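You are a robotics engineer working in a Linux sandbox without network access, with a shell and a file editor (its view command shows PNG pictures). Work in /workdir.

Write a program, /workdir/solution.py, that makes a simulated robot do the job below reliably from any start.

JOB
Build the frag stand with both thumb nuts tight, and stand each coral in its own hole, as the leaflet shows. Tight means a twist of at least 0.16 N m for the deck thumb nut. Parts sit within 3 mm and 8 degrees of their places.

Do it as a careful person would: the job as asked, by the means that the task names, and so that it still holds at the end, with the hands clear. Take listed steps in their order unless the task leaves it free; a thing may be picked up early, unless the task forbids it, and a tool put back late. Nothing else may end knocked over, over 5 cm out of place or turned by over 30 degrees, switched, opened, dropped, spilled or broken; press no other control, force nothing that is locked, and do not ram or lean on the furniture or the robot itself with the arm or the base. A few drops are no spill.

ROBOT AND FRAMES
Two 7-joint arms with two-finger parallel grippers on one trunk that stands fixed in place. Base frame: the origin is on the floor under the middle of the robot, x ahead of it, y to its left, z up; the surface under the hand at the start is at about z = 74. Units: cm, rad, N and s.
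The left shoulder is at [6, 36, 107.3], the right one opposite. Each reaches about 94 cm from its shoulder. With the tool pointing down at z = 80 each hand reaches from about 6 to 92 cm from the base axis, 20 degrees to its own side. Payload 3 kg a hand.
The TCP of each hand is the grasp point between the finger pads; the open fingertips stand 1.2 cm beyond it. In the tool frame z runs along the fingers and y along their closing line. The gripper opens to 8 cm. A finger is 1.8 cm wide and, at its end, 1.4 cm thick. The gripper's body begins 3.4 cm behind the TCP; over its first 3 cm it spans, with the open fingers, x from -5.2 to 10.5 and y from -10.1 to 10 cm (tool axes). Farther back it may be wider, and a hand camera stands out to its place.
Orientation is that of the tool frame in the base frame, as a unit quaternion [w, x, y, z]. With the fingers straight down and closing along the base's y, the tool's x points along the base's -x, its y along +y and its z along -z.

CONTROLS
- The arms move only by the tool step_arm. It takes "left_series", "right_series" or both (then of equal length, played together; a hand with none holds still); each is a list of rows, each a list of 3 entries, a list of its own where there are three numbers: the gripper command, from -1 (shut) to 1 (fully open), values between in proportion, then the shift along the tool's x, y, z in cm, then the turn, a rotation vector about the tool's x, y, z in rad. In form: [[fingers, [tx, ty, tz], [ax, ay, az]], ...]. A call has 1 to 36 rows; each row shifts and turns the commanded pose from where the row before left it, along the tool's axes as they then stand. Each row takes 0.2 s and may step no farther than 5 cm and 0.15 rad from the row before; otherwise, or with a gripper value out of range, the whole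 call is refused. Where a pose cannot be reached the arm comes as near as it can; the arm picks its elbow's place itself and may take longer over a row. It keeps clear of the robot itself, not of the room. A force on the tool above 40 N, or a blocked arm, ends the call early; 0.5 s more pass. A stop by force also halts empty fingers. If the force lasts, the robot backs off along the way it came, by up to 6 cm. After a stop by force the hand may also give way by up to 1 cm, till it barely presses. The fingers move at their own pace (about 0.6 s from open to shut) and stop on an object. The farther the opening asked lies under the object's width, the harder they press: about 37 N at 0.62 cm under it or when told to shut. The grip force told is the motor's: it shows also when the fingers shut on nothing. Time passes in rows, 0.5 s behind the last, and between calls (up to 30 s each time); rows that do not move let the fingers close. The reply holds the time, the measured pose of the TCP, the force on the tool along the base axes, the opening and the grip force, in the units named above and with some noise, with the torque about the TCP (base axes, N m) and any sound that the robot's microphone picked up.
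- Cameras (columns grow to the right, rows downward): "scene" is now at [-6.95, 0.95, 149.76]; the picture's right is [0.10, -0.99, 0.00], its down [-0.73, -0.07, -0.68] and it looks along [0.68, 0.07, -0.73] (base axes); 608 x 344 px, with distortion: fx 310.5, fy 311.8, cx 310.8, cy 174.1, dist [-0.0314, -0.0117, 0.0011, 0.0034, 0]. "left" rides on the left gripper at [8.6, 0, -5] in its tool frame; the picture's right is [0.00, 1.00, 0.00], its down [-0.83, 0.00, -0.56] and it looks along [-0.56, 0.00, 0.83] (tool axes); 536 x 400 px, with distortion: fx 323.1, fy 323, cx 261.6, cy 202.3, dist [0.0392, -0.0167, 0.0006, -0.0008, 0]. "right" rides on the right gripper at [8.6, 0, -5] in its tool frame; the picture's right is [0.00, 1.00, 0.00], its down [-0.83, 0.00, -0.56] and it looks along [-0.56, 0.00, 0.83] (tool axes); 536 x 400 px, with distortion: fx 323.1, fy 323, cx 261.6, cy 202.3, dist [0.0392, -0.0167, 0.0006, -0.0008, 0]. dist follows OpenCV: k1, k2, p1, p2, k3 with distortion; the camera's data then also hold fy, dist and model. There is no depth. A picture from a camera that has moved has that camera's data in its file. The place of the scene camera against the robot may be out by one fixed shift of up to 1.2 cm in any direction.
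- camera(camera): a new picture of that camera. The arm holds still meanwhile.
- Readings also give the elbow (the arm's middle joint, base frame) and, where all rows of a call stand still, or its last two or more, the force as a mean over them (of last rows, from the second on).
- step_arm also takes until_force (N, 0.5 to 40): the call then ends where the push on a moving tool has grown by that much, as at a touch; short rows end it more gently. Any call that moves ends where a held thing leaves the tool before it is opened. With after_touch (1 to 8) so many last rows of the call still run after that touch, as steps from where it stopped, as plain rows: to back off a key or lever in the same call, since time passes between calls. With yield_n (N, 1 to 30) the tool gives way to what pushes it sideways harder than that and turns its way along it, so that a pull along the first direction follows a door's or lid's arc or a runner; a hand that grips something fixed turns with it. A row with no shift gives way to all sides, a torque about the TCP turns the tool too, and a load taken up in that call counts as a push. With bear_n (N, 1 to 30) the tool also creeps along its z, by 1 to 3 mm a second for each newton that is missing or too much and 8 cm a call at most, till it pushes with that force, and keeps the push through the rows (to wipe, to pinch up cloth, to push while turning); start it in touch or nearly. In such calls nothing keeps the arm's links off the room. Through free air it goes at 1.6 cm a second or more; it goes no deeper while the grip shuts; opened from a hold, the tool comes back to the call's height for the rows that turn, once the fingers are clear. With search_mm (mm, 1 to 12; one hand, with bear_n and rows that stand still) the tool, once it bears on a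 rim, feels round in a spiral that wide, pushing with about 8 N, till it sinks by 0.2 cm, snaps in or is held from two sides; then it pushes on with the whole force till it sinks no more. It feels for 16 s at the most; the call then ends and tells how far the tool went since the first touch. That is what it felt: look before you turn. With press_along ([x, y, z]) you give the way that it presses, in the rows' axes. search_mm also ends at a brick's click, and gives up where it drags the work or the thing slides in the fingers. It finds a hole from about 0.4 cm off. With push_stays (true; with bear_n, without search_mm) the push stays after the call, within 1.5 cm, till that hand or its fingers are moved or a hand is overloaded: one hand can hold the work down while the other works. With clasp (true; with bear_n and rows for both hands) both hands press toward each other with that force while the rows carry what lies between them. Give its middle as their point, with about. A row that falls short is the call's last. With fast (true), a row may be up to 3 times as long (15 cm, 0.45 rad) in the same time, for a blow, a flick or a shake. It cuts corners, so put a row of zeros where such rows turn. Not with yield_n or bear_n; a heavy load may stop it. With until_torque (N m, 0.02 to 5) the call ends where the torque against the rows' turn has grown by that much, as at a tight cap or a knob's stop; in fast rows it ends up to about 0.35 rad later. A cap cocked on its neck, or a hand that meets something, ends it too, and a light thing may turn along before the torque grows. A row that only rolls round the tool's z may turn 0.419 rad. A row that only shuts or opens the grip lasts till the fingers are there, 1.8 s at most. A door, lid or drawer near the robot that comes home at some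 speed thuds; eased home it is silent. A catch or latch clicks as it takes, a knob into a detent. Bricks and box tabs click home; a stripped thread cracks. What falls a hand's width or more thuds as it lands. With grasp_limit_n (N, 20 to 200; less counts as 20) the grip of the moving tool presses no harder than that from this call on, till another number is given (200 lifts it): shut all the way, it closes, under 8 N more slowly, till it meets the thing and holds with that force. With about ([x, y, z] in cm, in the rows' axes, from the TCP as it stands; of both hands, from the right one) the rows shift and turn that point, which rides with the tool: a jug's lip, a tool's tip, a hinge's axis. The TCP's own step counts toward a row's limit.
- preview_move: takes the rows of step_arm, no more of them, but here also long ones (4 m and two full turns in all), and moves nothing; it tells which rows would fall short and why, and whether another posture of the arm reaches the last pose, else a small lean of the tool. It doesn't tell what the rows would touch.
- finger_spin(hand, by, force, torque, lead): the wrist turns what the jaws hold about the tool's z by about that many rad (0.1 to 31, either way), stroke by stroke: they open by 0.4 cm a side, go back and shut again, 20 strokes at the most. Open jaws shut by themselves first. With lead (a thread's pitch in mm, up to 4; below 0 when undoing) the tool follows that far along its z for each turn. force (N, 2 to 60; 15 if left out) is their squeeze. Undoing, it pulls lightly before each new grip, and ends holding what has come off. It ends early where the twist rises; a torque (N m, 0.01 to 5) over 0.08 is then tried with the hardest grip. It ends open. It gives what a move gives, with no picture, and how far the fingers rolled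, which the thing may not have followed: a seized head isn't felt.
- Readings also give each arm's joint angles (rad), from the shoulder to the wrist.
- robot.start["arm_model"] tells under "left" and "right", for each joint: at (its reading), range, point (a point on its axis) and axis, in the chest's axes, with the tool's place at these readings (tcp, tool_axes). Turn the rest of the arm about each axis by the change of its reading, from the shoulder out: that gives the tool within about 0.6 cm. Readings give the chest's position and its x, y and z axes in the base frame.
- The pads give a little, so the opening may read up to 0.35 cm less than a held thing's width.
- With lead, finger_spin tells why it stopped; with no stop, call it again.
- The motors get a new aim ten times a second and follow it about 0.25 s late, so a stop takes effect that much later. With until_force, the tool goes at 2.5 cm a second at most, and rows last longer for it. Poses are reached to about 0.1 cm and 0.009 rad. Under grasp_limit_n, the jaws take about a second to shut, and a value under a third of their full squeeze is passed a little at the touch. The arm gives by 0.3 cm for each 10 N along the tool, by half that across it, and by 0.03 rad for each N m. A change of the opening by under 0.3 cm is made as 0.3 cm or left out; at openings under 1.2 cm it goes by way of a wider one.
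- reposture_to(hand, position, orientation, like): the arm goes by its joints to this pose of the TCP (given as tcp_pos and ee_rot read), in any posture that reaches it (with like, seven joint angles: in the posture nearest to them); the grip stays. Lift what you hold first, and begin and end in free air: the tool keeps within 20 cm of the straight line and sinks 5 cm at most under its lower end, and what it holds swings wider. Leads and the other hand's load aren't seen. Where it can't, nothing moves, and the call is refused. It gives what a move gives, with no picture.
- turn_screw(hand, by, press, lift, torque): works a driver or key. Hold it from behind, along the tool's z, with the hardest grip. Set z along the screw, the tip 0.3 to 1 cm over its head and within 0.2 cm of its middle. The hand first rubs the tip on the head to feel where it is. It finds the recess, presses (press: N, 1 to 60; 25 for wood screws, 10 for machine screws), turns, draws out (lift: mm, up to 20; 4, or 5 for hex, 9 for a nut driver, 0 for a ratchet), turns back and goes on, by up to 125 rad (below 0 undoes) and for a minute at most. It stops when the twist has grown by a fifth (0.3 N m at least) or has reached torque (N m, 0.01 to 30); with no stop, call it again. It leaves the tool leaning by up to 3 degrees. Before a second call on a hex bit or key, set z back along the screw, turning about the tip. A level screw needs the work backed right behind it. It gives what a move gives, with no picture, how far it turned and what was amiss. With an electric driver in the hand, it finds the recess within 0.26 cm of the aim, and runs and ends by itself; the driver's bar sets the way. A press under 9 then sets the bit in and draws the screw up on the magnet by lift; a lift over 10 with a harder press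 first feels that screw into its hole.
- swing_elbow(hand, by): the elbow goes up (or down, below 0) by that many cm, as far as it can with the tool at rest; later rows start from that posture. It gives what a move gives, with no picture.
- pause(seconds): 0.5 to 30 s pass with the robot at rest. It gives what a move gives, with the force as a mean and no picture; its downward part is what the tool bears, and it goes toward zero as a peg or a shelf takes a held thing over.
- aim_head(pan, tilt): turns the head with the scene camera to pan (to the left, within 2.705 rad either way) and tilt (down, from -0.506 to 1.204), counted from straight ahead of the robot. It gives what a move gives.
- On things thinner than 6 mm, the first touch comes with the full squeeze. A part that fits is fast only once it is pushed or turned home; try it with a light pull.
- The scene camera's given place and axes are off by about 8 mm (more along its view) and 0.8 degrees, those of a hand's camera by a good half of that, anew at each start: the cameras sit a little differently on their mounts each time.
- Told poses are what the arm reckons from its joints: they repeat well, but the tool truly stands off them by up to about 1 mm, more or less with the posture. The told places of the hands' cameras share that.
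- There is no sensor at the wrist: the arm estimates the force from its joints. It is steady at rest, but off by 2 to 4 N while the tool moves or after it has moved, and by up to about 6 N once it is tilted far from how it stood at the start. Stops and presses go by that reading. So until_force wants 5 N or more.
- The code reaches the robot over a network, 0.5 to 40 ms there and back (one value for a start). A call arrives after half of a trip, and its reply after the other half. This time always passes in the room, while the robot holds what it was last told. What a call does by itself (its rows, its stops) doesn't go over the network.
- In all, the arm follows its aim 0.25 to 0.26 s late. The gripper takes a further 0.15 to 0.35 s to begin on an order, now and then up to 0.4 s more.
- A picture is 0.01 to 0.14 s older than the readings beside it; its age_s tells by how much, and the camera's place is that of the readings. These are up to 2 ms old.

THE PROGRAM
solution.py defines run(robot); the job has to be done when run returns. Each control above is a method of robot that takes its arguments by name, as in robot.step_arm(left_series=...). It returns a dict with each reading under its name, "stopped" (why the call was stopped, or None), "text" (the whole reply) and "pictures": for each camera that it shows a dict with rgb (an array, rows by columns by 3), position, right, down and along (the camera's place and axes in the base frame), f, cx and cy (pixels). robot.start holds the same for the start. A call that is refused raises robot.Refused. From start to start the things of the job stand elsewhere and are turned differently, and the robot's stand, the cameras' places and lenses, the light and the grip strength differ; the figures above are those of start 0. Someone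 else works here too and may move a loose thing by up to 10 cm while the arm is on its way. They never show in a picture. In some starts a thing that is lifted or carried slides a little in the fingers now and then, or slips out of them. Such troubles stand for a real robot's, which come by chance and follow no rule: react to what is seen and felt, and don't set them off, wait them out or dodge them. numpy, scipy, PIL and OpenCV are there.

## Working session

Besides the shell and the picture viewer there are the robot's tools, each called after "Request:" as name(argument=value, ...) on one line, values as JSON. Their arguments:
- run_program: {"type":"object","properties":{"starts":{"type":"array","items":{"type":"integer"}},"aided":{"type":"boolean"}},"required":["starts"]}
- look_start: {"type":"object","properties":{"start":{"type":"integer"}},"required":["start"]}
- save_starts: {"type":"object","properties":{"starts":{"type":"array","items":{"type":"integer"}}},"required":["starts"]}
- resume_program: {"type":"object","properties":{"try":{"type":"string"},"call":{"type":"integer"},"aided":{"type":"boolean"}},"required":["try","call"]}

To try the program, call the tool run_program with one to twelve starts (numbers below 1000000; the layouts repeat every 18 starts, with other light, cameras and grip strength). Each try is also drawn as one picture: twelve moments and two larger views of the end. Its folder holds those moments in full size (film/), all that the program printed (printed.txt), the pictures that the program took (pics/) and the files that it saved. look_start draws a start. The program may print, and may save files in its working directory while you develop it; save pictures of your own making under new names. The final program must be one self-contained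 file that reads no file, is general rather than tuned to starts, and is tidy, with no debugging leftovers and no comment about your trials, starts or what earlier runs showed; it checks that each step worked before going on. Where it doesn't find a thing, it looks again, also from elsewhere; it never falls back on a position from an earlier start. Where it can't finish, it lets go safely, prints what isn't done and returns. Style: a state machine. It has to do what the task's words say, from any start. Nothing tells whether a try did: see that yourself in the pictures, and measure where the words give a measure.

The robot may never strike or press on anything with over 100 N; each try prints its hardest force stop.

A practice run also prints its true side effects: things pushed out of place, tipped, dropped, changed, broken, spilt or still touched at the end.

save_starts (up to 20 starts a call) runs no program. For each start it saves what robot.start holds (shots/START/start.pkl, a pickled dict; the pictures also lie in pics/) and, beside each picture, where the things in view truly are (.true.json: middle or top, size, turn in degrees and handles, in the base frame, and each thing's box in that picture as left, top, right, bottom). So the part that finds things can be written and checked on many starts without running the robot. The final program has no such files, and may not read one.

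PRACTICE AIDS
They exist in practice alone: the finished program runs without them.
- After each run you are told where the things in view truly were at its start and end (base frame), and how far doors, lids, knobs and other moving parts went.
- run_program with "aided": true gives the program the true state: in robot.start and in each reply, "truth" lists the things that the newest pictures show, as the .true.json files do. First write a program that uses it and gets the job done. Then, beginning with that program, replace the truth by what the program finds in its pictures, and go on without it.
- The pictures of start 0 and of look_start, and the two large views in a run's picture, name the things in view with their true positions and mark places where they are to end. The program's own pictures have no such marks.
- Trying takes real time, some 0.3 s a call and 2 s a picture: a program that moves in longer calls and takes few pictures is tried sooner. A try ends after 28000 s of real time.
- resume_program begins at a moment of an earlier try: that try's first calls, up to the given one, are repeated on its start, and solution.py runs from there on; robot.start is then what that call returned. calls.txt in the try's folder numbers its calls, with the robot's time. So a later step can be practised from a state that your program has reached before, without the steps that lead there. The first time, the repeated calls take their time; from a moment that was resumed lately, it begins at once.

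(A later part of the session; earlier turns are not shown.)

```bash
cd /workdir && cat dev/p4_parts.py dev/p5_arm.py
```

```text
# ---------------------------------------------------------------- corals, nuts and spacers

HUES = {"red": 1, "orange": 23, "yellow": 52, "green": 118, "teal": 173, "blue": 222, "purple": 267, "pink": 334}

# Each shape is a stack of cylinders: bottom, top, radius, how solid, how coloured, how bare.
PLUG = ((0.0, 1.6, 0.54, 1, 0, 1), (1.6, 2.4, 1.5, 1, 0, 1))
SHAPES = {kind: np.array(layers, np.float32) for kind, layers in {
    "branch": PLUG + ((2.4, 2.55, 1.3, 1, 1, 0), (2.55, 5.8, 0.5, 0.9, 1, 0), (3.4, 6.4, 1.1, 0.4, 1, 0)),
    "dome": PLUG + ((2.4, 3.2, 1.38, 1, 1, 0), (3.2, 3.8, 1.17, 1, 1, 0), (3.8, 4.25, 0.75, 1, 1, 0)),
    "polyp": PLUG + ((2.4, 2.55, 1.3, 1, 1, 0), (2.55, 3.5, 1.05, 0.8, 1, 0), (3.5, 4.05, 1.33, 0.85, 0.95, 0)),
    "nut": ((0.0, 0.5, 0.7, 1, 1, 0), (0.5, 1.7, 1.22, 1, 1, 0)),
    "spacer": ((0.0, 4.0, 1.08, 1, 1, 0),)}.items()}
CORALS = ("branch", "dome", "polyp")
HEIGHTS = {"branch": 6.6, "dome": 4.4, "polyp": 4.2, "nut": 1.7, "spacer": 4.0}


@dataclass
class Body:
    """A round part: the middle of its bottom and its axis."""
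    kind: str
    colour: str
    foot: np.ndarray
    axis: np.ndarray

    def at(self, height):
        return self.foot + self.axis * height

    @property
    def middle(self):
        return self.at(HEIGHTS[self.kind] / 2)

    @property
    def tilt(self):
        return math.acos(np.clip(self.axis[2], -1, 1))

    def skin(self):
        """Points all over its outside."""
        spokes = ring(14)[:, :2] @ np.array(across(self.axis))
        rings = [self.at(z) + spokes * (radius + 0.7 * (1 - solid))
                 for low, high, radius, solid in SHAPES[self.kind][:, :4]
                 for z in np.linspace(low, high, 2 + int((high - low) / 0.9))]
        return np.concatenate([*rings, self.at(HEIGHTS[self.kind]) + spokes[::3] * 0.5, self.foot[None]])

    def gap(self, points):
        """The least distance of some points from its axis."""
        return np.linalg.norm(self.spine()[:, None] - points, axis=-1).min()

    def spine(self):
        return np.linspace(self.foot, self.at(HEIGHTS[self.kind]), 7)

    def placed(self, middle, axis):
        return Body(self.kind, self.colour, middle - axis * HEIGHTS[self.kind] / 2, axis)


def wide_areas(view, mask):
    """The parts of a mask that are too wide to belong to a coral or a spacer."""
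    size = int(4.2 * view.lens[0, 0] / max(view.place[2] - TABLE - 3, 12.0)) | 1
    wide = cv2.morphologyEx(mask.astype(np.uint8), cv2.MORPH_OPEN, np.ones((size, size), np.uint8))
    return cv2.dilate(wide, np.ones((7, 7), np.uint8))


def colour_maps(view, colour):
    """How far each pixel shows a colour and a bare plug, and how much it tells about either."""
    if colour not in view.maps:
        rgb = cv2.GaussianBlur(view.rgb, (0, 0), 0.6)
        hue, saturation, value = cv2.split(cv2.cvtColor(rgb, cv2.COLOR_RGB2HSV))
        vivid = np.clip((saturation - 0.33) / 0.14, 0, 1) * np.clip(value / 0.06 - 1, 0, 1)
        if colour == "black":
            dark = np.clip((0.7 - rgb[..., 2] / TABLE_COLOUR[2]) / 0.2, 0, 1) * (1 - vivid * (value > 0.2))
            tells = 1 - wide_areas(view, dark > 0.1)
            maps = [dark * tells, 0 * dark, tells, 0 * dark]
        else:
            gaps = abs((np.arange(361)[:, None] - list(HUES.values()) + 180) % 360 - 180)
            own = vivid * (gaps.argmin(axis=1) == list(HUES).index(colour))[hue.astype(int)]
            warmth = (rgb[..., 0] - rgb[..., 2]) / (rgb[..., 0] + rgb[..., 2] + 0.03)
            bare = np.clip((warmth + 0.06) / 0.08, 0, 1) * (1 - vivid)
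            tells = 1 - vivid * (own == 0)
            maps = [own, bare, tells, tells * (1 - wide_areas(view, (warmth > -0.06) | (view.raw[..., 2] > 250)))]
        view.maps[colour] = np.round(np.dstack(maps) * 255).astype(np.uint8)
    return view.maps[colour] * np.float32(1 / 255)


class Sight:
    """The rays of some pictures round a place, and what each of them shows."""

    def __init__(self, views, colour, centre, scenery, pitch, radius=3.9):
        span = np.arange(-radius, radius + 0.01, pitch)
        a, b = (g[np.hypot(*np.meshgrid(span, span)) <= radius] for g in np.meshgrid(span, span))
        parts = [np.zeros((0, 10))]
        for view in views:
            first, second = across(unit(centre - view.place))
            points = centre + np.outer(a, first) + np.outer(b, second)
            values, seen = (found[0] for found in view.sample(colour_maps(view, colour), points[None]))
            rays = unit(points - view.place)
            over, hidden = scenery.screens(points, rays)
            sharp = min(1.0, 30.0 / np.linalg.norm(centre - view.place)) ** 2
            weights = values[:, 2:] * (sharp * seen * np.where(hidden, values[:, 0], 1))[:, None]
            weights[:, 1] *= 0.7 * ~over
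            if colour == "black":
                weights[:, 0] *= ~over | (values[:, 0] < 0.1)
            parts.append(np.c_[points - centre, rays, values[:, :2], weights][weights[:, 0] > 0.01])
        table = np.concatenate(parts).astype(np.float32).T.copy()
        self.centre, self.pitch = centre, pitch
        self.points, self.rays, self.shown, self.weights = table[:3], table[3:6], table[6:8], table[8:]

    def paint(self, bodies, soft):
        """What the rays would show of each of several placings of one body: colour, then plug."""
        bottom, top, radius, solid, coloured, bare = SHAPES[bodies[0].kind].T[:, :, None, None]
        feet = np.array([body.foot - self.centre for body in bodies], np.float32)
        axes = np.array([body.axis for body in bodies], np.float32)
        cos = axes @ self.rays
        sin = np.sqrt(np.maximum(1 - cos * cos, 1e-5))
        depth = -feet @ self.rays
        depth += (self.points * self.rays).sum(axis=0)
        up = (axes @ self.points - (axes * feet).sum(axis=1)[:, None] - depth * cos) / sin
        square = (self.points ** 2).sum(axis=0) - 2 * feet @ self.points + (feet ** 2).sum(axis=1)[:, None]
        side = np.sqrt(np.maximum(square - depth * depth - up * up, 1e-5))
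        beyond = abs(up - (top + bottom) / 2 * sin) - (top - bottom) / 2 * sin
        flat = radius * np.maximum(abs(cos), 0.03)
        p, q = np.maximum(beyond, 0) / flat, side / radius
        size = np.sqrt(p * p + q * q)
        gap = size * (size - 1) / np.sqrt((p / flat) ** 2 + (q / radius) ** 2)
        gap = np.maximum(np.maximum(gap, side - radius), beyond - flat)
        covers = solid * np.clip(0.5 - gap / (2 * soft), 0, 1)
        tints, images = np.stack([coloured, bare], axis=1), []
        for order in (1, -1):
            image = np.zeros((2, *cos.shape), np.float32)
            for cover, tint in zip(covers[::order], tints[::order]):
                image += cover * (tint - image)
            images.append(image)
        return np.where(cos < 0, *images).swapaxes(0, 1)

    def scores(self, bodies, soft=0.15):
        """Agreement, from 0 to 1, of each placing with the pictures."""
        painted = self.paint(bodies, soft)
        return (2 * (self.weights * painted * self.shown).sum(axis=(1, 2))
                / ((self.weights * (painted ** 2 + self.shown ** 2)).sum(axis=(1, 2)) + 0.3 / self.pitch ** 2))

    def fit(self, body, freedoms, softs):
        """The placing that suits the pictures best; each freedom is a likely shift and turn."""
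        def shifted(values):
            change = values @ freedoms
            return body.placed(body.middle + change[:3], turn(change[3:]) @ body.axis)

        values, nudges = np.zeros(len(freedoms)), np.diag(0.04 / np.linalg.norm(freedoms * [1, 1, 1, 2, 2, 2], axis=1))
        root = np.sqrt(self.weights).ravel() * self.pitch / 0.06
        for soft in softs:
            painted = self.paint([shifted(values + nudge) for nudge in (0 * values, *nudges)], soft)
            painted = painted.reshape(len(painted), -1)
            slopes = (painted[1:] - painted[0]) / nudges.diagonal()[:, None] * root
            misses = (self.shown.ravel() - painted[0]) * root
            values = values + np.linalg.solve(slopes @ slopes.T + np.eye(len(values)), slopes @ misses - values)
        return shifted(values)


SLIDING = np.eye(6)[:2] * 2.0


def tumbling(body):
    return np.r_[np.eye(6)[:3] * 2.0, np.c_[np.zeros((2, 3)), across(body.axis)]]


def nearest_views(views, point, count):
    showing = [view for view in views if view.sample(view.raw, point + ring(4)[None] * 1.2)[1].all()]
    return sorted(showing, key=lambda view: np.linalg.norm(view.place - point))[:count]


def locate(views, kind, colour, spot, scenery):
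    """How a part of this kind stands or lies near a spot, and how well that suits the pictures."""
    views = nearest_views(views, spot, 6)
    level = scenery.level_at(spot)
    rough = Sight(views, colour, spot, scenery, 0.33, 4.6)
    standing = Body(kind, colour, np.array([spot[0], spot[1], level]), UP)
    if kind in CORALS and any(np.linalg.norm(hole - standing.foot) < 1.2 for hole in scenery.holes()):
        standing.foot[2] -= STEM
    standing = rough.fit(standing, SLIDING, (0.7, 0.5, 0.3, 0.3))
    best = standing
    if rough.scores([standing], 0.25)[0] < 0.8:
        head = 1.2 if kind in CORALS else 0.0
        axes = [turn(heading(angle) * tilt) @ UP for tilt, count in ((1.6, 12), (2.5, 4))
                for angle in np.arange(count) * math.tau / count]
        tries = [standing.placed(np.array([spot[0], spot[1], level + 1.5]) - head * axis * [1, 1, 0], axis)
                 for axis in axes]
        tries = [tries[i] for i in np.argsort(-rough.scores(tries, 0.6))[:3]]
        tries = [rough.fit(body, tumbling(body), (0.7, 0.6, 0.5, 0.4, 0.3, 0.3)) for body in tries]
        tries = [body for body in tries if body.tilt > 0.3 and -1.7 < body.skin()[:, 2].min() - level < 1.0]
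        best = [standing, *tries][np.argmax(rough.scores([standing, *tries], 0.25) + np.eye(len(tries) + 1)[0] * 0.03)]
    return refine(views, best, scenery)


def refine(views, body, scenery, softs=(0.3, 0.2, 0.12, 0.12)):
    """Fit a body closely; one that stands is kept standing."""
    sight = Sight(views, body.colour, body.middle, scenery, 0.16)
    body = sight.fit(body, SLIDING if body.tilt == 0 else tumbling(body), softs)
    return body, sight.scores([body])[0]


def colour_spots(views, colour, scenery):
    """The places where most pictures show a patch of a colour, the clearest first."""
    hiding = scenery.solids() if colour == "black" else scenery.solids()[len(scenery.slabs()):]
    maps = [colour_maps(view, colour)[..., 0] * ~view.cover(hiding, 1) for view in views]
    levels = (75.2, 76.8, 78.5, 80.5, 83.0)
    votes = np.array([top_down(views, maps, z) for z in levels])
    votes = ndimage.gaussian_filter(votes, (0, 1.3, 1.3)) - ndimage.gaussian_filter(votes, (0, 6, 6))
    votes *= scenery.open_ground(GRID)
    peaks = np.argwhere((votes == ndimage.maximum_filter(votes, (9, 11, 11))) & (votes > 0.05))
    return [GRID[i, j] + UP * levels[k] for k, i, j in sorted(peaks, key=lambda peak: -votes[tuple(peak)])]


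def find_bodies(views, colour, kinds, scenery, others=()):
    """For each wanted kind of one colour its body and score, or None; `others` are known already."""
    def apart(points, bodies):
        return all(body.gap(points) > 1.3 for body in bodies)

    fits, best, total = {kind: [None] for kind in kinds}, [None] * len(kinds), 0.0
    spots = [spot for spot in colour_spots(views, colour, scenery) if apart(spot, others)]
    for spot in spots[:len(kinds) + 6]:
        for kind in fits:
            body, score = locate(views, kind, colour, spot, scenery)
            if apart(body.spine()[1:-1], others):
                fits[kind].append((body, score))
        for choice in itertools.product(*(fits[kind] for kind in kinds)):
            chosen = [fit for fit in choice if fit]
            worth = sum(score - 0.5 - 0.12 * (body.tilt > 0) for body, score in chosen)
            if worth > total and all(apart(a.spine(), [b]) for (a, _), (b, _) in itertools.combinations(chosen, 2)):
                best, total = choice, worth
        if total > 0.35 * len(kinds):
            break
    return best


# ---------------------------------------------------------------- the arms

class Trouble(Exception):
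    """A step did not go as it should."""


@dataclass
class Pose:
    """Place and axes of a tool."""
    place: np.ndarray
    axes: np.ndarray

    def moved(self, shift):
        return Pose(self.place + shift, self.axes)

    def raised(self, height):
        return self.moved(UP * height)

    def carry(self, local):
        """Base-frame places of points in the tool frame."""
        return local @ self.axes.T + self.place

    def local(self, points):
        return (points - self.place) @ self.axes

    def lean_and_yaw(self):
        """The axes as a lean (a level rotation vector) after a yaw with the fingers down."""
        along = self.axes[:, 2]
        lean = unit(np.cross(-UP, along)) * math.acos(np.clip(-along[2], -1, 1))
        side = turn(-lean) @ self.axes[:, 1]
        return lean, math.atan2(-side[0], side[1])


def pose_at(x, y, z, yaw=0.0, pitch=0.0):
    return Pose(np.array([x, y, z], float), pointing_down(yaw, pitch))


class Chain:
    """An arm's kinematics."""

    def __init__(self, start, hand):
        model, chest = start["arm_model"][hand], np.array(start["chest axes"], float)
        self.side = 1 if hand == "left" else -1
        self.at = np.array(model["at"])
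        self.low, self.high = np.array(model["range"]).T
        self.points = np.array(model["point"]) @ chest + start["chest position"]
        self.axes = np.array(model["axis"]) @ chest
        self.tcp = np.array(model["tcp"]) @ chest + start["chest position"]
        self.tool = Rotation.from_matrix((np.array(model["tool_axes"]) @ chest).T).as_matrix()

    def bearing(self, place):
        return math.atan2(place[1] - self.points[0, 1], place[0] - self.points[0, 0])

    def yaw_of(self, pose, roll=None):
        """A pose's yaw, counted round the way on which the last joint is nearest to `roll`."""
        roll = (self.low[6] + self.high[6]) / 2 if roll is None else roll
        near = self.bearing(pose.place) + self.side * roll
        return near + wrap(pose.lean_and_yaw()[1] - near)

    def roll_of(self, pose):
        """About the last joint's angle at a pose."""
        return self.side * (self.yaw_of(pose) - self.bearing(pose.place))

    def roll_left(self, roll):
        """How far the last joint can still turn a nut down."""
        return roll - self.low[6] if self.side > 0 else self.high[6] - roll

    def forward(self, angles):
        count = len(angles)
        spin, shift = np.tile(np.eye(3), (count, 1, 1)), np.zeros((count, 3))
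        points, axes = np.empty((count, 7, 3)), np.empty((count, 7, 3))
        for i in range(7):
            points[:, i], axes[:, i] = spin @ self.points[i] + shift, spin @ self.axes[i]
            spin = spin @ turn((angles[:, i] - self.at[i])[:, None] * self.axes[i])
            shift = points[:, i] - spin @ self.points[i]
        return spin @ self.tcp + shift, spin @ self.tool, points, axes

    def solve(self, poses):
        """For each pose: whether it is well in reach, and the places of the wrist and the elbow."""
        places, goals = np.array([p.place for p in poses]), np.array([p.axes for p in poses])
        angles = np.array([[-self.side * self.bearing(p.place), 0.5, 0.0, 1.7, 0.0, 1.0, self.roll_of(p)]
                           for p in poses])
        low, high = self.low + 0.12, self.high - 0.12
        low[3] = 0.68
        for _ in range(16):
            tcp, tool, points, axes = self.forward(angles)
            error = np.c_[(places - tcp) / 30, turn_vector(goals @ tool.transpose(0, 2, 1))]
            jacobian = np.concatenate([np.cross(axes, tcp[:, None] - points) / 30, axes], axis=2)
            gram = jacobian.transpose(0, 2, 1) @ jacobian + 1e-3 * np.eye(6)
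            step = (jacobian @ np.linalg.solve(gram, error[..., None]))[..., 0]
            angles = np.clip(angles + np.clip(step, -0.4, 0.4), low, high)
        return np.linalg.norm(error, axis=1) < 0.004, points[:, 5], points[:, 3]

    def between(self, start, end, step, angle, roll=None):
        """Poses from `start` (left out) to `end`, turning the way that the last joint allows."""
        lean0, lean1 = start.lean_and_yaw()[0], end.lean_and_yaw()[0]
        yaw0, yaw1 = self.yaw_of(start, roll), self.yaw_of(end)
        if abs(wrap(yaw1 - yaw0)) < 0.05:
            yaw1 = yaw0 + wrap(yaw1 - yaw0)
        count = max(1, math.ceil(np.linalg.norm(end.place - start.place) / step),
                    math.ceil((np.linalg.norm(lean1 - lean0) + abs(yaw1 - yaw0)) / angle))
        return [Pose(start.place + t * (end.place - start.place),
                     turn(lean0 + t * (lean1 - lean0)) @ pointing_down(yaw0 + t * (yaw1 - yaw0)))
                for t in np.arange(1, count + 1) / count]


class Arm:
    """One arm: its readings, the pose that it was told, and its moves."""

    def __init__(self, robot, hand):
        self.robot, self.hand = robot, hand
        self.chain = Chain(robot.start, hand)
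        self.mount = np.zeros(6)
        self.gain = np.full(3, 1 / 255, np.float32)
        self.read(robot.start)
        self.aim, self.opening = self.pose, self.width
        self.parked = False

    def read(self, reply):
        w, x, y, z = reply[self.hand + "_ee_rot"]
        self.pose = Pose(np.array(reply[self.hand + "_tcp_pos"], float), Rotation.from_quat([x, y, z, w]).as_matrix())
        self.width = reply[self.hand + "_width"]
        self.force = np.array(reply[self.hand + "_force"], float)
        self.roll = reply[self.hand + "_joint angles"][6]
        self.stopped = reply["stopped"] or ""

    def settle(self, reply, exact=True):
        """Take a move's reply, and keep track of the pose that the arm now aims at."""
        self.read(reply)
        slip = turn_vector(self.pose.axes @ self.aim.axes.T)
        drift = self.pose.place - self.aim.place
        if self.stopped or not exact or np.linalg.norm(drift) > 0.3 or np.linalg.norm(slip) > 0.03:
            self.aim = self.pose
        else:
            self.aim = Pose(self.aim.place + 0.25 * drift, turn(0.25 * slip) @ self.aim.axes)

    def row(self, shift=(0, 0, 0), spin=(0, 0, 0)):
        return [float(np.clip(self.opening / 4 - 1, -1, 1)), [float(v) for v in shift], [float(v) for v in spin]]

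    def rows_along(self, poses):
        """Rows that take the aim through poses."""
        rows = []
        for pose in poses:
            rows.append(self.row(self.aim.local(pose.place), turn_vector(self.aim.axes.T @ pose.axes)))
            self.aim = pose
        return rows

    def route(self, waypoints, step=4.5):
        """One pose for each row of a move through waypoints, with a rest at each corner."""
        poses, roll = [self.aim], self.roll
        for waypoint in waypoints:
            poses += poses[-1:] * (len(poses) > 1) + self.chain.between(poses[-1], waypoint, step, 0.145, roll)
            roll = None
        return poses[1:]

    def play(self, rows, exact=True, **options):
        self.settle(self.robot.step_arm(**{self.hand + "_series": rows}, **options), exact)

    def move(self, *waypoints, step=4.5, opening=None):
        """Go through waypoints in free air."""
        self.opening = self.opening if opening is None else opening
        poses = self.route(waypoints, step)
        for first in range(0, len(poses), 36):
            self.play(self.rows_along(poses[first:first + 36]))
            if self.stopped:
                raise Trouble(f"the {self.hand} arm was stopped: {self.stopped}")
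        if np.linalg.norm(self.pose.place - waypoints[-1].place) > 0.8:
            raise Trouble(f"the {self.hand} arm fell short")

    def trim(self, pose, within=0.06):
        """Work off what a move has left of its sideways error."""
        for _ in range(3):
            miss, slip = pose.place - self.pose.place, turn_vector(pose.axes @ self.pose.axes.T)
            if np.linalg.norm(miss[:2]) < within and abs(miss[2]) < 2 * within and np.linalg.norm(slip) < within / 8:
                return
            self.play(self.rows_along([Pose(self.aim.place + 0.8 * miss, turn(0.7 * slip) @ self.aim.axes)]))

    def feel(self, pose, force, step):
        """Go slowly towards a pose until the tool meets a force; tells whether it got there."""
        poses = self.route([pose], step)
        for first in range(0, len(poses), 36):
            self.play(self.rows_along(poses[first:first + 36]), until_force=force)
            if self.stopped:
                return False
        return True

    def lower(self, depth, expected):
        """Go down by up to a depth until the tool bears; an unexpected stop has to come twice."""
        bottom = self.aim.raised(-depth)
        for _ in range(4):
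            before = self.pose.place[2]
            if self.feel(bottom, 5.0, 0.22) or expected() or before - self.pose.place[2] < 0.15:
                return

    def screw(self, angle, lead):
        """Roll round the tool's z, following a lead per rad; tells whether the roll was free."""
        count = math.ceil(abs(angle) / 0.41)
        poses = [Pose(self.aim.carry(UP * lead * a), self.aim.axes @ turn(UP * a)) for a in np.linspace(0, angle, count + 1)[1:]]
        if poses:
            self.play(self.rows_along(poses), **({"until_torque": 0.25} if lead else {}))
        return not self.stopped

    def grip(self, opening, **options):
        self.opening = opening
        self.play([self.row()], **options)

    def look(self, solids):
        """A picture from this hand; `solids` are the things known to hide the table."""
        picture = self.robot.camera(camera=self.hand)["pictures"][self.hand]
        view = View(picture, self.hand, self.mount, self.pose.place, self.pose.axes, self.width)
        if not self.mount.any():
            view.correct(margin=18)
        view.balance(solids, self.gain)
        self.gain = view.gain
        return view


def move_together(arms, waypoints):
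    """Move both arms at once, each through its own waypoints."""
    routes = [arm.route(way) for arm, way in zip(arms, waypoints)]
    length = max(map(len, routes))
    routes = [route + route[-1:] * (length - len(route)) for route in routes]
    for first in range(0, length, 36):
        series = {arm.hand + "_series": arm.rows_along(route[first:first + 36]) for arm, route in zip(arms, routes)}
        reply = arms[0].robot.step_arm(**series)
        for arm in arms:
            arm.settle(reply)
        if reply["stopped"]:
            raise Trouble(f"the arms were stopped: {reply['stopped']}")
```

```bash
cd /workdir && cat dev/p6_plan.py
```

```text
# ---------------------------------------------------------------- room to move

# Palm, its upper half, the plug on its back, the camera with its bracket, and the wrist.
HAND_BOXES = [((-2.05, -10.2, -6.7), (2.05, 10.2, -3.4)), ((-3.2, -10.4, -11.5), (3.2, 10.4, -6.7)),
              ((-5.2, -1.9, -9.0), (-2.0, 1.9, -4.4)), ((7.0, -1.5, -6.6), (10.5, 1.5, -4.8)),
              ((2.0, -2.4, -10.0), (11.2, 2.4, -6.6)), ((-4.6, -4.6, -22.0), (4.6, 4.6, -11.5))]
ARM_RADIUS = 7.5


def solid_gaps(beyond):
    """Distance from a solid, given the distances beyond its faces; below zero inside."""
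    return np.sqrt(sum(np.maximum(values, 0) ** 2 for values in beyond)) + np.minimum(np.maximum.reduce(beyond), 0)


def box_gaps(points, boxes):
    """Distance of points from the nearest of some boxes."""
    points, gaps = np.moveaxis(points, -1, 0), np.inf
    for low, high in boxes:
        gaps = np.minimum(gaps, solid_gaps([np.maximum(a - values, values - b) for values, a, b in zip(points, low, high)]))
    return gaps


def edge_points(corners, pitch):
    """Points along the closed line through some corners."""
    return np.concatenate([np.linspace(a, b, int(np.linalg.norm(b - a) / pitch) + 2)
                           for a, b in zip(corners, np.roll(corners, -1, axis=0))])


def hand_points(pose, opening):
    """Points along the edges of a hand."""
    loops = ((0, 1, 3, 2), (4, 5, 7, 6), (0, 4), (1, 5), (2, 6), (3, 7))
    return pose.carry(np.concatenate([edge_points(box_corners(*box)[list(loop)], 0.9)
                                      for box in finger_boxes(opening) + HAND_BOXES for loop in loops]))


class Room:
    """What a hand has to keep clear of; the plate that holds `site` may be come close to."""

    def __init__(self, scenery, bodies, site=None, extra=()):
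        self.leaflet, self.slabs = scenery.leaflet, []
        points = [body.skin() for body in bodies] + list(extra)
        points += [scenery.base.points([(u, v, z) for z in np.arange(STUD_TOP, BASE_TOP, -0.7)]) + spoke
                   for u, v in STUDS for spoke in ring(4) * STUD_RADIUS
                   if site is None or np.linalg.norm((scenery.base.at(u, v) - site)[:2]) > 1.0]
        for plate, half, under in scenery.slabs():
            holds = site is not None and abs(site[2] - plate.top) < 1.8 and (abs(plate.local(site)[:2]) < half).all()
            top = plate.top - 1.2 * holds
            self.slabs.append((plate, [((-half[0], -half[1], min(under, top)), (*half, top))]))
            points.append(edge_points(plate.box(half, under, top)[[1, 3, 7, 5]], 0.6))
        if self.leaflet:
            points.append(edge_points(scenery.solids()[-1][[0, 1, 4, 3]], 1.0))
        self.points = np.concatenate(points).astype(np.float32)
        self.tree = spatial.cKDTree(self.points)

    def distance(self, points):
        """Distance of points from the table, the plates and the leaflet."""
        gaps = (points[..., 2] - TABLE - 0.15) * 3
        for plate, box in self.slabs:
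            gaps = np.minimum(gaps, box_gaps(plate.local(points), box))
        if self.leaflet:
            u, v, z = np.moveaxis(self.leaflet.local(points), -1, 0)
            front = ((z - TABLE) * LEAFLET_DEPTH - v * (LEAFLET_TOP - TABLE)) / math.hypot(LEAFLET_DEPTH, LEAFLET_TOP - TABLE)
            gaps = np.minimum(gaps, solid_gaps([np.maximum.reduce([front, z - LEAFLET_TOP, v - 20.0]), abs(u) - LEAFLET_HALF]) - 0.3)
        return gaps

    def clearance(self, poses, opening, load=()):
        """For each pose the least gap between the room and the hand with the boxes of its load."""
        places = np.array([pose.place for pose in poses], np.float32)
        axes = np.array([pose.axes for pose in poses], np.float32)
        boxes = finger_boxes(opening) + HAND_BOXES + list(load)
        corners = np.concatenate([box_corners(*box) for box in boxes])
        gaps = self.distance(corners @ axes.transpose(0, 2, 1) + places[:, None]).min(axis=1)
        reach = 22.0 if load else 16.0
        near = self.points[((self.points > places.min(axis=0) - reach) & (self.points < places.max(axis=0) + reach)).all(axis=1)]
        return np.minimum(gaps, box_gaps((near - places[:, None]) @ axes, boxes).min(axis=1, initial=9.0))

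    def reaches(self, arm, poses):
        """Which poses an arm reaches with its links clear of the room."""
        reached, wrists, elbows = arm.chain.solve(poses)
        flanges = np.array([pose.carry(np.array([0.0, 0.0, -20.7])) for pose in poses])
        links = np.stack([flanges, wrists, (2 * wrists + elbows) / 3, (wrists + 2 * elbows) / 3], axis=1)
        gaps = np.minimum.reduce([self.distance(links), links[..., 2] - TABLE - 1, self.tree.query(links)[0]])
        return reached & (gaps.min(axis=1) > ARM_RADIUS)

    def way(self, arm, goal, opening, load=()):
        """Waypoints of a free move to a goal: straight if that is clear, else higher and nearer the robot."""
        start = arm.aim
        margin = min(1.8, self.clearance([start, goal], opening, load).min() - 0.2)
        straight = arm.chain.between(start, goal, 1.5, 0.1, arm.roll)
        if margin > 0.5 and self.clearance(straight, opening, load).min() > margin and self.reaches(arm, straight).all():
            return [goal]
        for rise, limit in sorted(itertools.product((0, 3, 6, 10, 15, 22), (99, 66, 54, 44)), key=lambda c: c[0] - c[1] / 4):
            z = max(start.place[2], goal.place[2]) + rise
            high = [pose.raised(z - pose.place[2]) for pose in (start, goal)]
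            near = [pose.moved([min(0.0, limit - pose.place[0]), 0.0, 0.0]) for pose in high]
            level = [high[0], *near, high[1]]
            poses = [high[0]]
            for k, (a, b) in enumerate(zip(level, level[1:])):
                poses += arm.chain.between(a, b, 1.5, 0.1, arm.roll if k < 2 else None)
            if self.clearance(poses, opening, load).min() > 1.8 and self.reaches(arm, poses).all():
                stops = [start, *level, goal]
                return [b for a, b in zip(stops, stops[1:]) if np.linalg.norm(b.place - a.place) + abs(b.axes - a.axes).sum() > 0.05] or [goal]
        raise Trouble(f"the {arm.hand} arm finds no free way")


# ---------------------------------------------------------------- grips

def frame(axis, line):
    """Axes that begin with a given one and go on as nearly along a line as they can."""
    second = unit(line - axis * (line @ axis))
    return np.c_[axis, second, np.cross(axis, second)]


@dataclass(eq=False)
class Grip:
    """How a part sits in a hand: its foot and its axis in the tool frame."""
    foot: np.ndarray
    axis: np.ndarray
    width: float
    cost: float = 0.0
    deep: bool = False

    @property
    def lean(self):
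        """The axis's lean from -z towards x, in whole degrees."""
        return round(math.degrees(math.atan2(self.axis[0], -self.axis[2])))

    def body(self, part, pose):
        return Body(part.kind, part.colour, pose.carry(self.foot), pose.axes @ self.axis)

    def pose(self, body, closing):
        """The tool's pose for this grip on a body, with the fingers closing about along a line."""
        axes = frame(body.axis, closing) @ frame(self.axis, np.eye(3)[1]).T
        return Pose(body.foot - axes @ self.foot, axes)

    def as_seen(self, body, pose):
        return replace(self, foot=pose.local(body.foot), axis=body.axis @ pose.axes)

    def as_taken(self, body, pose):
        """This grip as it comes out when the fingers shut on a body and centre it."""
        seen = self.as_seen(body, pose)
        return replace(self, foot=seen.foot * [1, 0, 1], axis=unit(seen.axis * [1, 0, 1]))

    def boxes(self, part):
        """The held part's extent in the tool frame."""
        if part.kind == "deck":
            return [(self.foot - [*DECK_HALF, DECK_THICK], self.foot + [*DECK_HALF, 0.0])]
        skin = Body(part.kind, part.colour, self.foot, self.axis).skin()
        return [(skin.min(axis=0), skin.max(axis=0))]


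def grip_at(height, x, z, degrees, width, cost, deep=False):
    """The grip that has the point at a height on the part's axis at (x, z) in the tool frame."""
    axis = np.array([math.sin(math.radians(degrees)), 0.0, -math.cos(math.radians(degrees))])
    return Grip(np.array([x, 0.0, z]) - axis * height, axis, width, cost, deep)


def setting_grips(kind):
    """Grips from above that leave a part's lower end free; corals are taken by the disc of the plug."""
    if kind == "deck":
        return [grip_at(0.4, x, 0.3, 0, 5.0, abs(x) / 4) for x in (0, 2.3, -2.3, 4.6, -4.6)]
    grips = []
    for degrees in (0, 10, -10, 20, -20, 32, -32, 44, -44, 53):
        sin, cos, cost = abs(math.sin(math.radians(degrees))), math.cos(math.radians(degrees)), abs(degrees) / 30
        if kind == "spacer":
            grips.append(grip_at(3.0, 0.0, 0.1, degrees, 2.15, cost))
        elif kind == "nut":
            grips.append(grip_at(1.1, 0.0, 0.6 + 0.5 * sin, degrees, 2.4, cost))
        else:
            deep = abs(degrees) > 25
            z = 1.2 - ((0.7 if deep else 0.25) - 0.6 * sin) / cos
            z = max(z, 0.9 if deep else 1.2) if kind == "branch" else z
            grips.append(grip_at(2.0, -0.3 * np.sign(degrees), z, degrees, 2.85, cost + deep, deep))
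    return grips


def offering_grips(kind):
    """Grips on the lower end of a part that lies, which leave room for a setting grip."""
    grips = []
    for degrees, z in itertools.product((90, -90, 110, -110, 130, -130, 155, -155, 180), (0.3, 0.75)):
        spread = 0.9 * (abs(math.sin(math.radians(degrees))) + abs(math.cos(math.radians(degrees))))
        cost = abs(abs(degrees) - 110) / 100 + z
        if kind == "nut":
            grips.append(grip_at(1.1, 0.0, z + 0.1, degrees, 2.4, cost))
        else:
            limit, width = (1.8, 2.15) if kind == "spacer" else (1.4, 1.08)
            grips.append(grip_at(limit - spread + (z - 0.3) * abs(math.cos(math.radians(degrees))), 0.0, z, degrees, width, cost))
    return sorted(grips, key=lambda grip: grip.cost)


def shifting_grips(kind):
    """Grips on the thick of a part that lies, good only to lay it down elsewhere."""
    height, width = {"spacer": (2.0, 2.15), "nut": (1.1, 2.4)}.get(kind, (2.0, 2.85))
    return [grip_at(height, x, z, sign * degrees, width, abs(x) + z / 2 + abs(degrees - 90) / 100)
            for z in (0.3, 0.8) for x in (0.0, 0.5, -0.5) for degrees in (90, 70, 110, 50, 130) for sign in (1, -1)]


@dataclass
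class Stance:
    """A pose for a grip, the opening that there is room for, and how much speaks against them."""
    pose: Pose
    opening: float
    cost: float


HOVER = 7.0


def stances(arm, grip, body, room, slacks, closings=None, way_out=np.zeros(3)):
    """All ways in which an arm can come down to a grip on a body, and go up again."""
    if closings is None:
        closings = ring(36)[:, :2] @ frame(body.axis, UP if body.tilt > 0.3 else heading(0.0)).T[1:]
    poses = [pose for pose in (grip.pose(body, closing) for closing in closings) if pose.axes[2, 2] < -0.45]
    if poses:
        reached = room.reaches(arm, poses + [pose.raised(HOVER) for pose in poses]).reshape(2, -1).all(axis=0)
        poses = list(itertools.compress(poses, reached))
    shifts = [UP * z for z in (0.0, 1.0, 2.5, 5.0)] + [way_out * t + UP * 0.2 for t in (0.5, 1.0) if way_out.any()]
    found = {}
    for squeeze, slack in enumerate(slacks):
        tight = [k for k in range(len(poses)) if k not in found or found[k].cost > 0.4 * squeeze + 0.3]
        if not tight:
            break
        gaps = room.clearance([poses[k].moved(shift) for k in tight for shift in shifts], grip.width + slack)
        for k, gap in zip(tight, gaps.reshape(len(tight), -1).min(axis=1)):
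            cost = 0.4 * squeeze + 3 * max(0.0, 1.0 - gap) ** 2 + 0.6 * (1 + poses[k].axes[2, 2])
            if gap > 0.03 and (k not in found or cost < found[k].cost):
                found[k] = Stance(poses[k], grip.width + slack, cost)
    return list(found.values())


def meeting(giver, taker, part, offered, room):
    """Where one hand presents a part and how the other takes it: both poses and the taker's grip."""
    held = hand_points(Pose(np.zeros(3), np.eye(3)), offered.width + 1.0)
    body = Body(part.kind, part.colour, offered.foot, offered.axis)
    level = np.cross(offered.axis, [0.0, 1.0, 0.0])
    for grip in setting_grips(part.kind)[:5]:
        options = []
        for closing in (np.eye(3)[1], -np.eye(3)[1], level, -level):
            taken = grip.pose(body, closing)
            local = taken.local(held)
            if box_gaps(local, finger_boxes(grip.width)).min() < 0.1 or box_gaps(local, HAND_BOXES).min() < 0.8:
                continue
            half = math.acos(np.clip(taken.axes[2, 2], -1, 1)) / 2
            for x, y, z, swing, share, yaw in itertools.product(
                    (50, 42), (0, 12, -12), (92, 98), (0.0, 0.4, -0.4), (1.0, 0.7, 1.3), (-math.pi / 2, math.pi / 2)):
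                axes = turn(UP * swing) @ turn([-giver.chain.side * half * share, 0.0, 0.0]) @ pointing_down(yaw)
                first = Pose(np.array([x, y, z], float), axes)
                second = Pose(first.carry(taken.place), axes @ taken.axes)
                if (first.axes[1, 2] - second.axes[1, 2]) * taker.chain.side > 1.6 * math.sin(half):
                    cost = abs(share - 1) + abs(swing) + abs(y) / 30 + z / 15 - x / 30 - 0.3 * second.axes[2, 0]
                    options.append((cost, first, second))
        options = sorted(options, key=lambda option: option[0])[:240]
        if options:
            _, firsts, seconds = zip(*options)
            backs = [pose.moved(-HOVER * pose.axes[:, 2]) for pose in seconds]
            good = room.reaches(giver, firsts) & room.reaches(taker, seconds) & room.reaches(taker, backs)
            for k in np.flatnonzero(good):
                if room.clearance([firsts[k], seconds[k]], 8.0).min() > 2.5:
                    return firsts[k], seconds[k], grip
    return None


# ---------------------------------------------------------------- what goes where

@dataclass(frozen=True)
class Part:
    """A part of the kit, its place on the base, and its foot's height there and on first touch."""
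    kind: str
    colour: str
    u: float
    v: float
    level: float
    entry: float

    def __str__(self):
        return f"{self.colour} {self.kind}" + " coral" * (self.kind in CORALS)


NUT_START, NUT_TIGHT = 82.35, DECK_TOP
PARTS = (
    *(Part("spacer", "black", u, v, BASE_TOP, STUD_TOP) for u, v in STUDS),
    Part("deck", "white", 0.0, STUDS[0][1], DECK_TOP - DECK_THICK, STUD_TOP),
    *(Part("nut", "blue", u, v, NUT_TIGHT, STUD_TOP) for u, v in STUDS),
    *(Part("branch", colour, u, STUDS[0][1], DECK_TOP - STEM, DECK_TOP)
      for colour, (u, _) in zip(("purple", "green", "pink", "blue", "yellow"), DECK_HOLES)),
    *(Part(kind, colour, u, v, BASE_TOP - STEM, BASE_TOP)
      for kind, colour, (u, v) in zip(("dome", "polyp") * 3, ("red", "green", "teal", "orange", "yellow", "purple"), BASE_HOLES)))
DECK = PARTS[2]
AWKWARD, LYING = 5.0, 0.9


@dataclass(eq=False)
class Seat:
    """Where a part is to be set down: on a plate, or with no plate on the table at (u, v)."""
    plate: Plate
    u: float
    v: float
    level: float
    entry: float
    axis: tuple = (0.0, 0.0, 1.0)
    final: bool = False

    def body(self, part):
        foot = self.plate.at(self.u, self.v, self.level) if self.plate else np.array([self.u, self.v, self.level])
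        return Body(part.kind, part.colour, foot, np.array(self.axis))


@dataclass
class Errand:
    """A plan for moving one part."""
    part: Part
    body: Body
    arm: Arm
    grip: Grip
    pick: Stance
    seat: Seat
    cost: float
    meeting: tuple = None
    put: Stance = None
    views: list = None
    tries: int = 0


@dataclass
class World:
    """The large things, the loose parts' bodies, and the parts that are in place."""
    scenery: Scenery
    loose: dict
    done: set

    def home(self, part):
        level = NUT_START if part.kind == "nut" and part not in self.done else part.level
        return Seat(self.scenery.base, part.u, part.v, level, part.entry, final=True)

    def body(self, part):
        if part in self.done:
            return self.home(part).body(part)
        if part is DECK:
            deck = self.scenery.deck
            return Body(part.kind, part.colour, deck.at(0.0, 0.0, deck.top - DECK_THICK), UP)
        return self.loose[part]

    def bodies(self, but=None):
        return [self.body(part) for part in (*self.loose, *self.done) if part is not DECK and part is not but]

    def room(self, but=None, site=None, extra=()):
        scenery = replace(self.scenery, deck=None, rest=None) if but is DECK else self.scenery
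        return Room(scenery, self.bodies(but), site, extra)

    def with_part(self, part, body):
        """This world with a loose part elsewhere, or without it."""
        loose = {other: known for other, known in {**self.loose, part: body}.items() if known}
        return World(self.scenery, loose, self.done)

    def before(self, part):
        """This world as it will be when a part's turn has come."""
        done = self.done | set(PARTS[:PARTS.index(part)])
        scenery = replace(self.scenery, deck=mounted_deck(self.scenery.base)) if DECK in done else self.scenery
        return World(scenery, {other: body for other, body in self.loose.items() if other not in done}, done)

    def way_out(self, body):
        """The level shift that frees a lying body from under the edge of a plate."""
        shift = np.zeros(3)
        for plate, half, _ in self.scenery.slabs() if body.tilt > 0 else ():
            skin, middle = plate.local(body.skin()), plate.local(body.middle)
            under = (abs(skin[:, :2]) < np.add(half, 0.1)).all(axis=1) & (skin[:, 2] < plate.top - 0.6)
            if under.any() and middle[2] < plate.top:
                k = np.argmax(abs(middle[:2]) - half)
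                sign = np.sign(middle[k])
                shift += plate.axes[:, k] * sign * (half[k] + 0.3 - (skin[under, k] * sign).min())
        return shift

    def picks(self, arm, part, grip, body):
        on_plate = body.tilt == 0 and body.foot[2] > TABLE + 0.3 and part is not DECK
        if on_plate and grip.deep:
            return []
        closings = self.scenery.deck.axes[:, 1] * [[1], [-1]] if part is DECK else None
        room = self.room(part, body.foot if on_plate else None)
        return stances(arm, grip, body, room, (1.6, 0.9, 0.36), closings, self.way_out(body))

    def puts(self, arm, part, grip, seat):
        closings = seat.plate.axes[:, 1] * [[1], [-1]] if part is DECK else None
        body = seat.body(part)
        found = stances(arm, grip, body, self.room(part, body.foot), (0.9, 0.45), closings)
        if part.kind == "nut" and seat.final:
            return [put for put in found if grip.lean == 0 and arm.chain.roll_left(arm.chain.roll_of(put.pose)) > 3.0]
        return found

    def direct(self, arms, part, seat, grips=None, shunned=()):
        """The best way for one hand to take a part to a seat, or None."""
        best, body = None, self.body(part)
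        for grip, arm in itertools.product(grips or setting_grips(part.kind), arms):
            cost = grip.cost + max(0.0, -arm.chain.side * body.foot[1]) / 40 + 0.2 * arm.parked
            cost += 1.5 * shunned.count((arm.hand, grip.lean))
            if best and cost > best.cost - 0.1:
                continue
            picks = self.picks(arm, part, grip, body)
            for pick, put in itertools.product(picks, picks and self.puts(arm, part, grip, seat)):
                first, second = arm.chain.roll_of(pick.pose), arm.chain.roll_of(put.pose)
                total = cost + pick.cost + put.cost + 0.08 * (abs(first - arm.roll) + abs(second - first))
                if not best or total < best.cost:
                    best = Errand(part, body, arm, grip, pick, seat, total)
        return best

    def offers(self, arms, part, grips, shunned=()):
        """Ways to pick up a lying part by its lower end, the best first."""
        body, options = self.body(part), []
        ends = [body, body.placed(body.middle, -body.axis)] if part.kind == "spacer" else [body]
        for grip, arm, end in itertools.product(grips, arms, ends):
            cost = grip.cost + max(0.0, -arm.chain.side * body.foot[1]) / 40 + 1.5 * shunned.count((arm.hand, grip.lean))
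            options += [Errand(part, end, arm, grip, pick, None, cost + pick.cost)
                        for pick in sorted(self.picks(arm, part, grip, end), key=lambda pick: pick.cost)[:1]]
        return sorted(options, key=lambda option: option.cost)

    def by_both_hands(self, arms, part, shunned=()):
        """The best way to pick up a lying part and pass it on the right way up, or None."""
        for errand in self.offers(arms, part, offering_grips(part.kind), shunned)[:8]:
            taker = arms[1 - arms.index(errand.arm)]
            errand.meeting = meeting(errand.arm, taker, part, errand.grip, self.room(part))
            if errand.meeting:
                return errand
        return None

    def spare_seats(self, part, axis=UP):
        """Free holes in the racks for a standing coral, else free places on the table."""
        scenery, others = self.scenery, np.array([body.middle[:2] for body in self.bodies(part)] + [[0.0, 0.0]])
        if part is DECK:
            return [Seat(scenery.rest, 0.0, 0.0, scenery.rest.top, scenery.rest.top)]
        if part.kind in CORALS and axis[2] > 0.99:
            seats = [Seat(rack, u, v, RACK_TOP - STEM, RACK_TOP) for rack in scenery.racks for u, v in RACK_HOLES]
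        else:
            level = TABLE - Body(part.kind, part.colour, np.zeros(3), axis).skin()[:, 2].min()
            known = np.concatenate([solid[:, :2] for solid in scenery.solids()] + [others[:-1]])
            hull, room = cv2.convexHull(known.astype(np.float32)), self.room(part)
            seats = [Seat(None, x, y, level, level, tuple(axis)) for x in range(44, 80, 3) for y in range(-48, 49, 3)
                     if cv2.pointPolygonTest(hull, (x, y), True) > 2 and room.distance(np.array([x, y, TABLE + 2.5])) > 4.5]

        def crowding(seat):
            place = seat.body(part).middle
            gap = np.linalg.norm(others - place[:2], axis=1).min()
            handy = np.linalg.norm(place - self.home(part).body(part).foot) + 2 * abs(place[0] - 58)
            return math.inf if gap < 4.5 else handy / 8 - min(gap, 10) - min(abs(scenery.base.local(place)[0]), 26) / 3

        return sorted((seat for seat in seats if crowding(seat) < math.inf), key=crowding)

    def good_seats(self, arms, part):
        """Spare seats from which a part can later be put in its place."""
        for seat in self.spare_seats(part)[:10]:
            later = self.with_part(part, seat.body(part)).before(part) if part is not DECK else None
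            errand = later and later.direct(arms, part, later.home(part))
            if part is DECK or errand and errand.cost < AWKWARD:
                yield seat

    def open_seats(self, arms, part, axis):
        """Places on the table where a lying part could be picked up by its lower end with ease."""
        grips = [grip for grip in offering_grips(part.kind) if 0 < grip.lean < 150]
        for seat in self.spare_seats(part, axis)[:30]:
            offers = self.with_part(part, seat.body(part)).offers(arms, part, grips)
            if offers and offers[0].cost < 2.0:
                yield seat

    def aside(self, arms, part, shunned=()):
        """A way to bring a part to where it stands upright and handy, or a step towards that, or None."""
        body = self.body(part)
        if body.tilt < LYING:
            errands = (self.direct(arms, part, seat, None, shunned) for seat in self.good_seats(arms, part))
            return next(filter(None, errands), None)
        errand = self.by_both_hands(arms, part, shunned)
        if errand and errand.cost < 2.5:
            return errand
        shifts = (self.direct(arms, part, seat, shifting_grips(part.kind), shunned)
                  for seat in itertools.islice(self.open_seats(arms, part, body.axis), 3))
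        shift = next(filter(None, shifts), None)
        return shift if shift and (not errand or shift.cost < errand.cost - 1) else errand

    def next_errand(self, arms, shunned, settled):
        """First set up what lies or will be hard to get at; then take the next part to its place.

        `settled` holds the parts that have been weighed up for that since they last moved.
        """
        waiting = [part for part in PARTS if part not in self.done]
        for part in sorted((part for part in waiting if part in self.loose), key=lambda part: self.loose[part].tilt == 0):
            if part not in settled:
                later = self.before(part)
                errand = self.loose[part].tilt == 0 and later.direct(arms, part, later.home(part))
                effort = errand.pick.cost + errand.grip.cost if errand else math.inf
                other = effort > 2.0 and self.aside(arms, part, shunned[part])
                if other and other.cost < effort - 1:
                    return other
                settled.add(part)
        part = waiting[0]
        errand = self.direct(arms, part, self.home(part), None, shunned[part])
        if errand:
            return errand
        place = self.body(part).middle
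        near = sorted((body.gap(place), PARTS.index(other)) for other, body in self.loose.items())
        errands = (self.aside(arms, PARTS[k], shunned[PARTS[k]]) for gap, k in near if gap < 16)
        return next(filter(None, errands), None)
```

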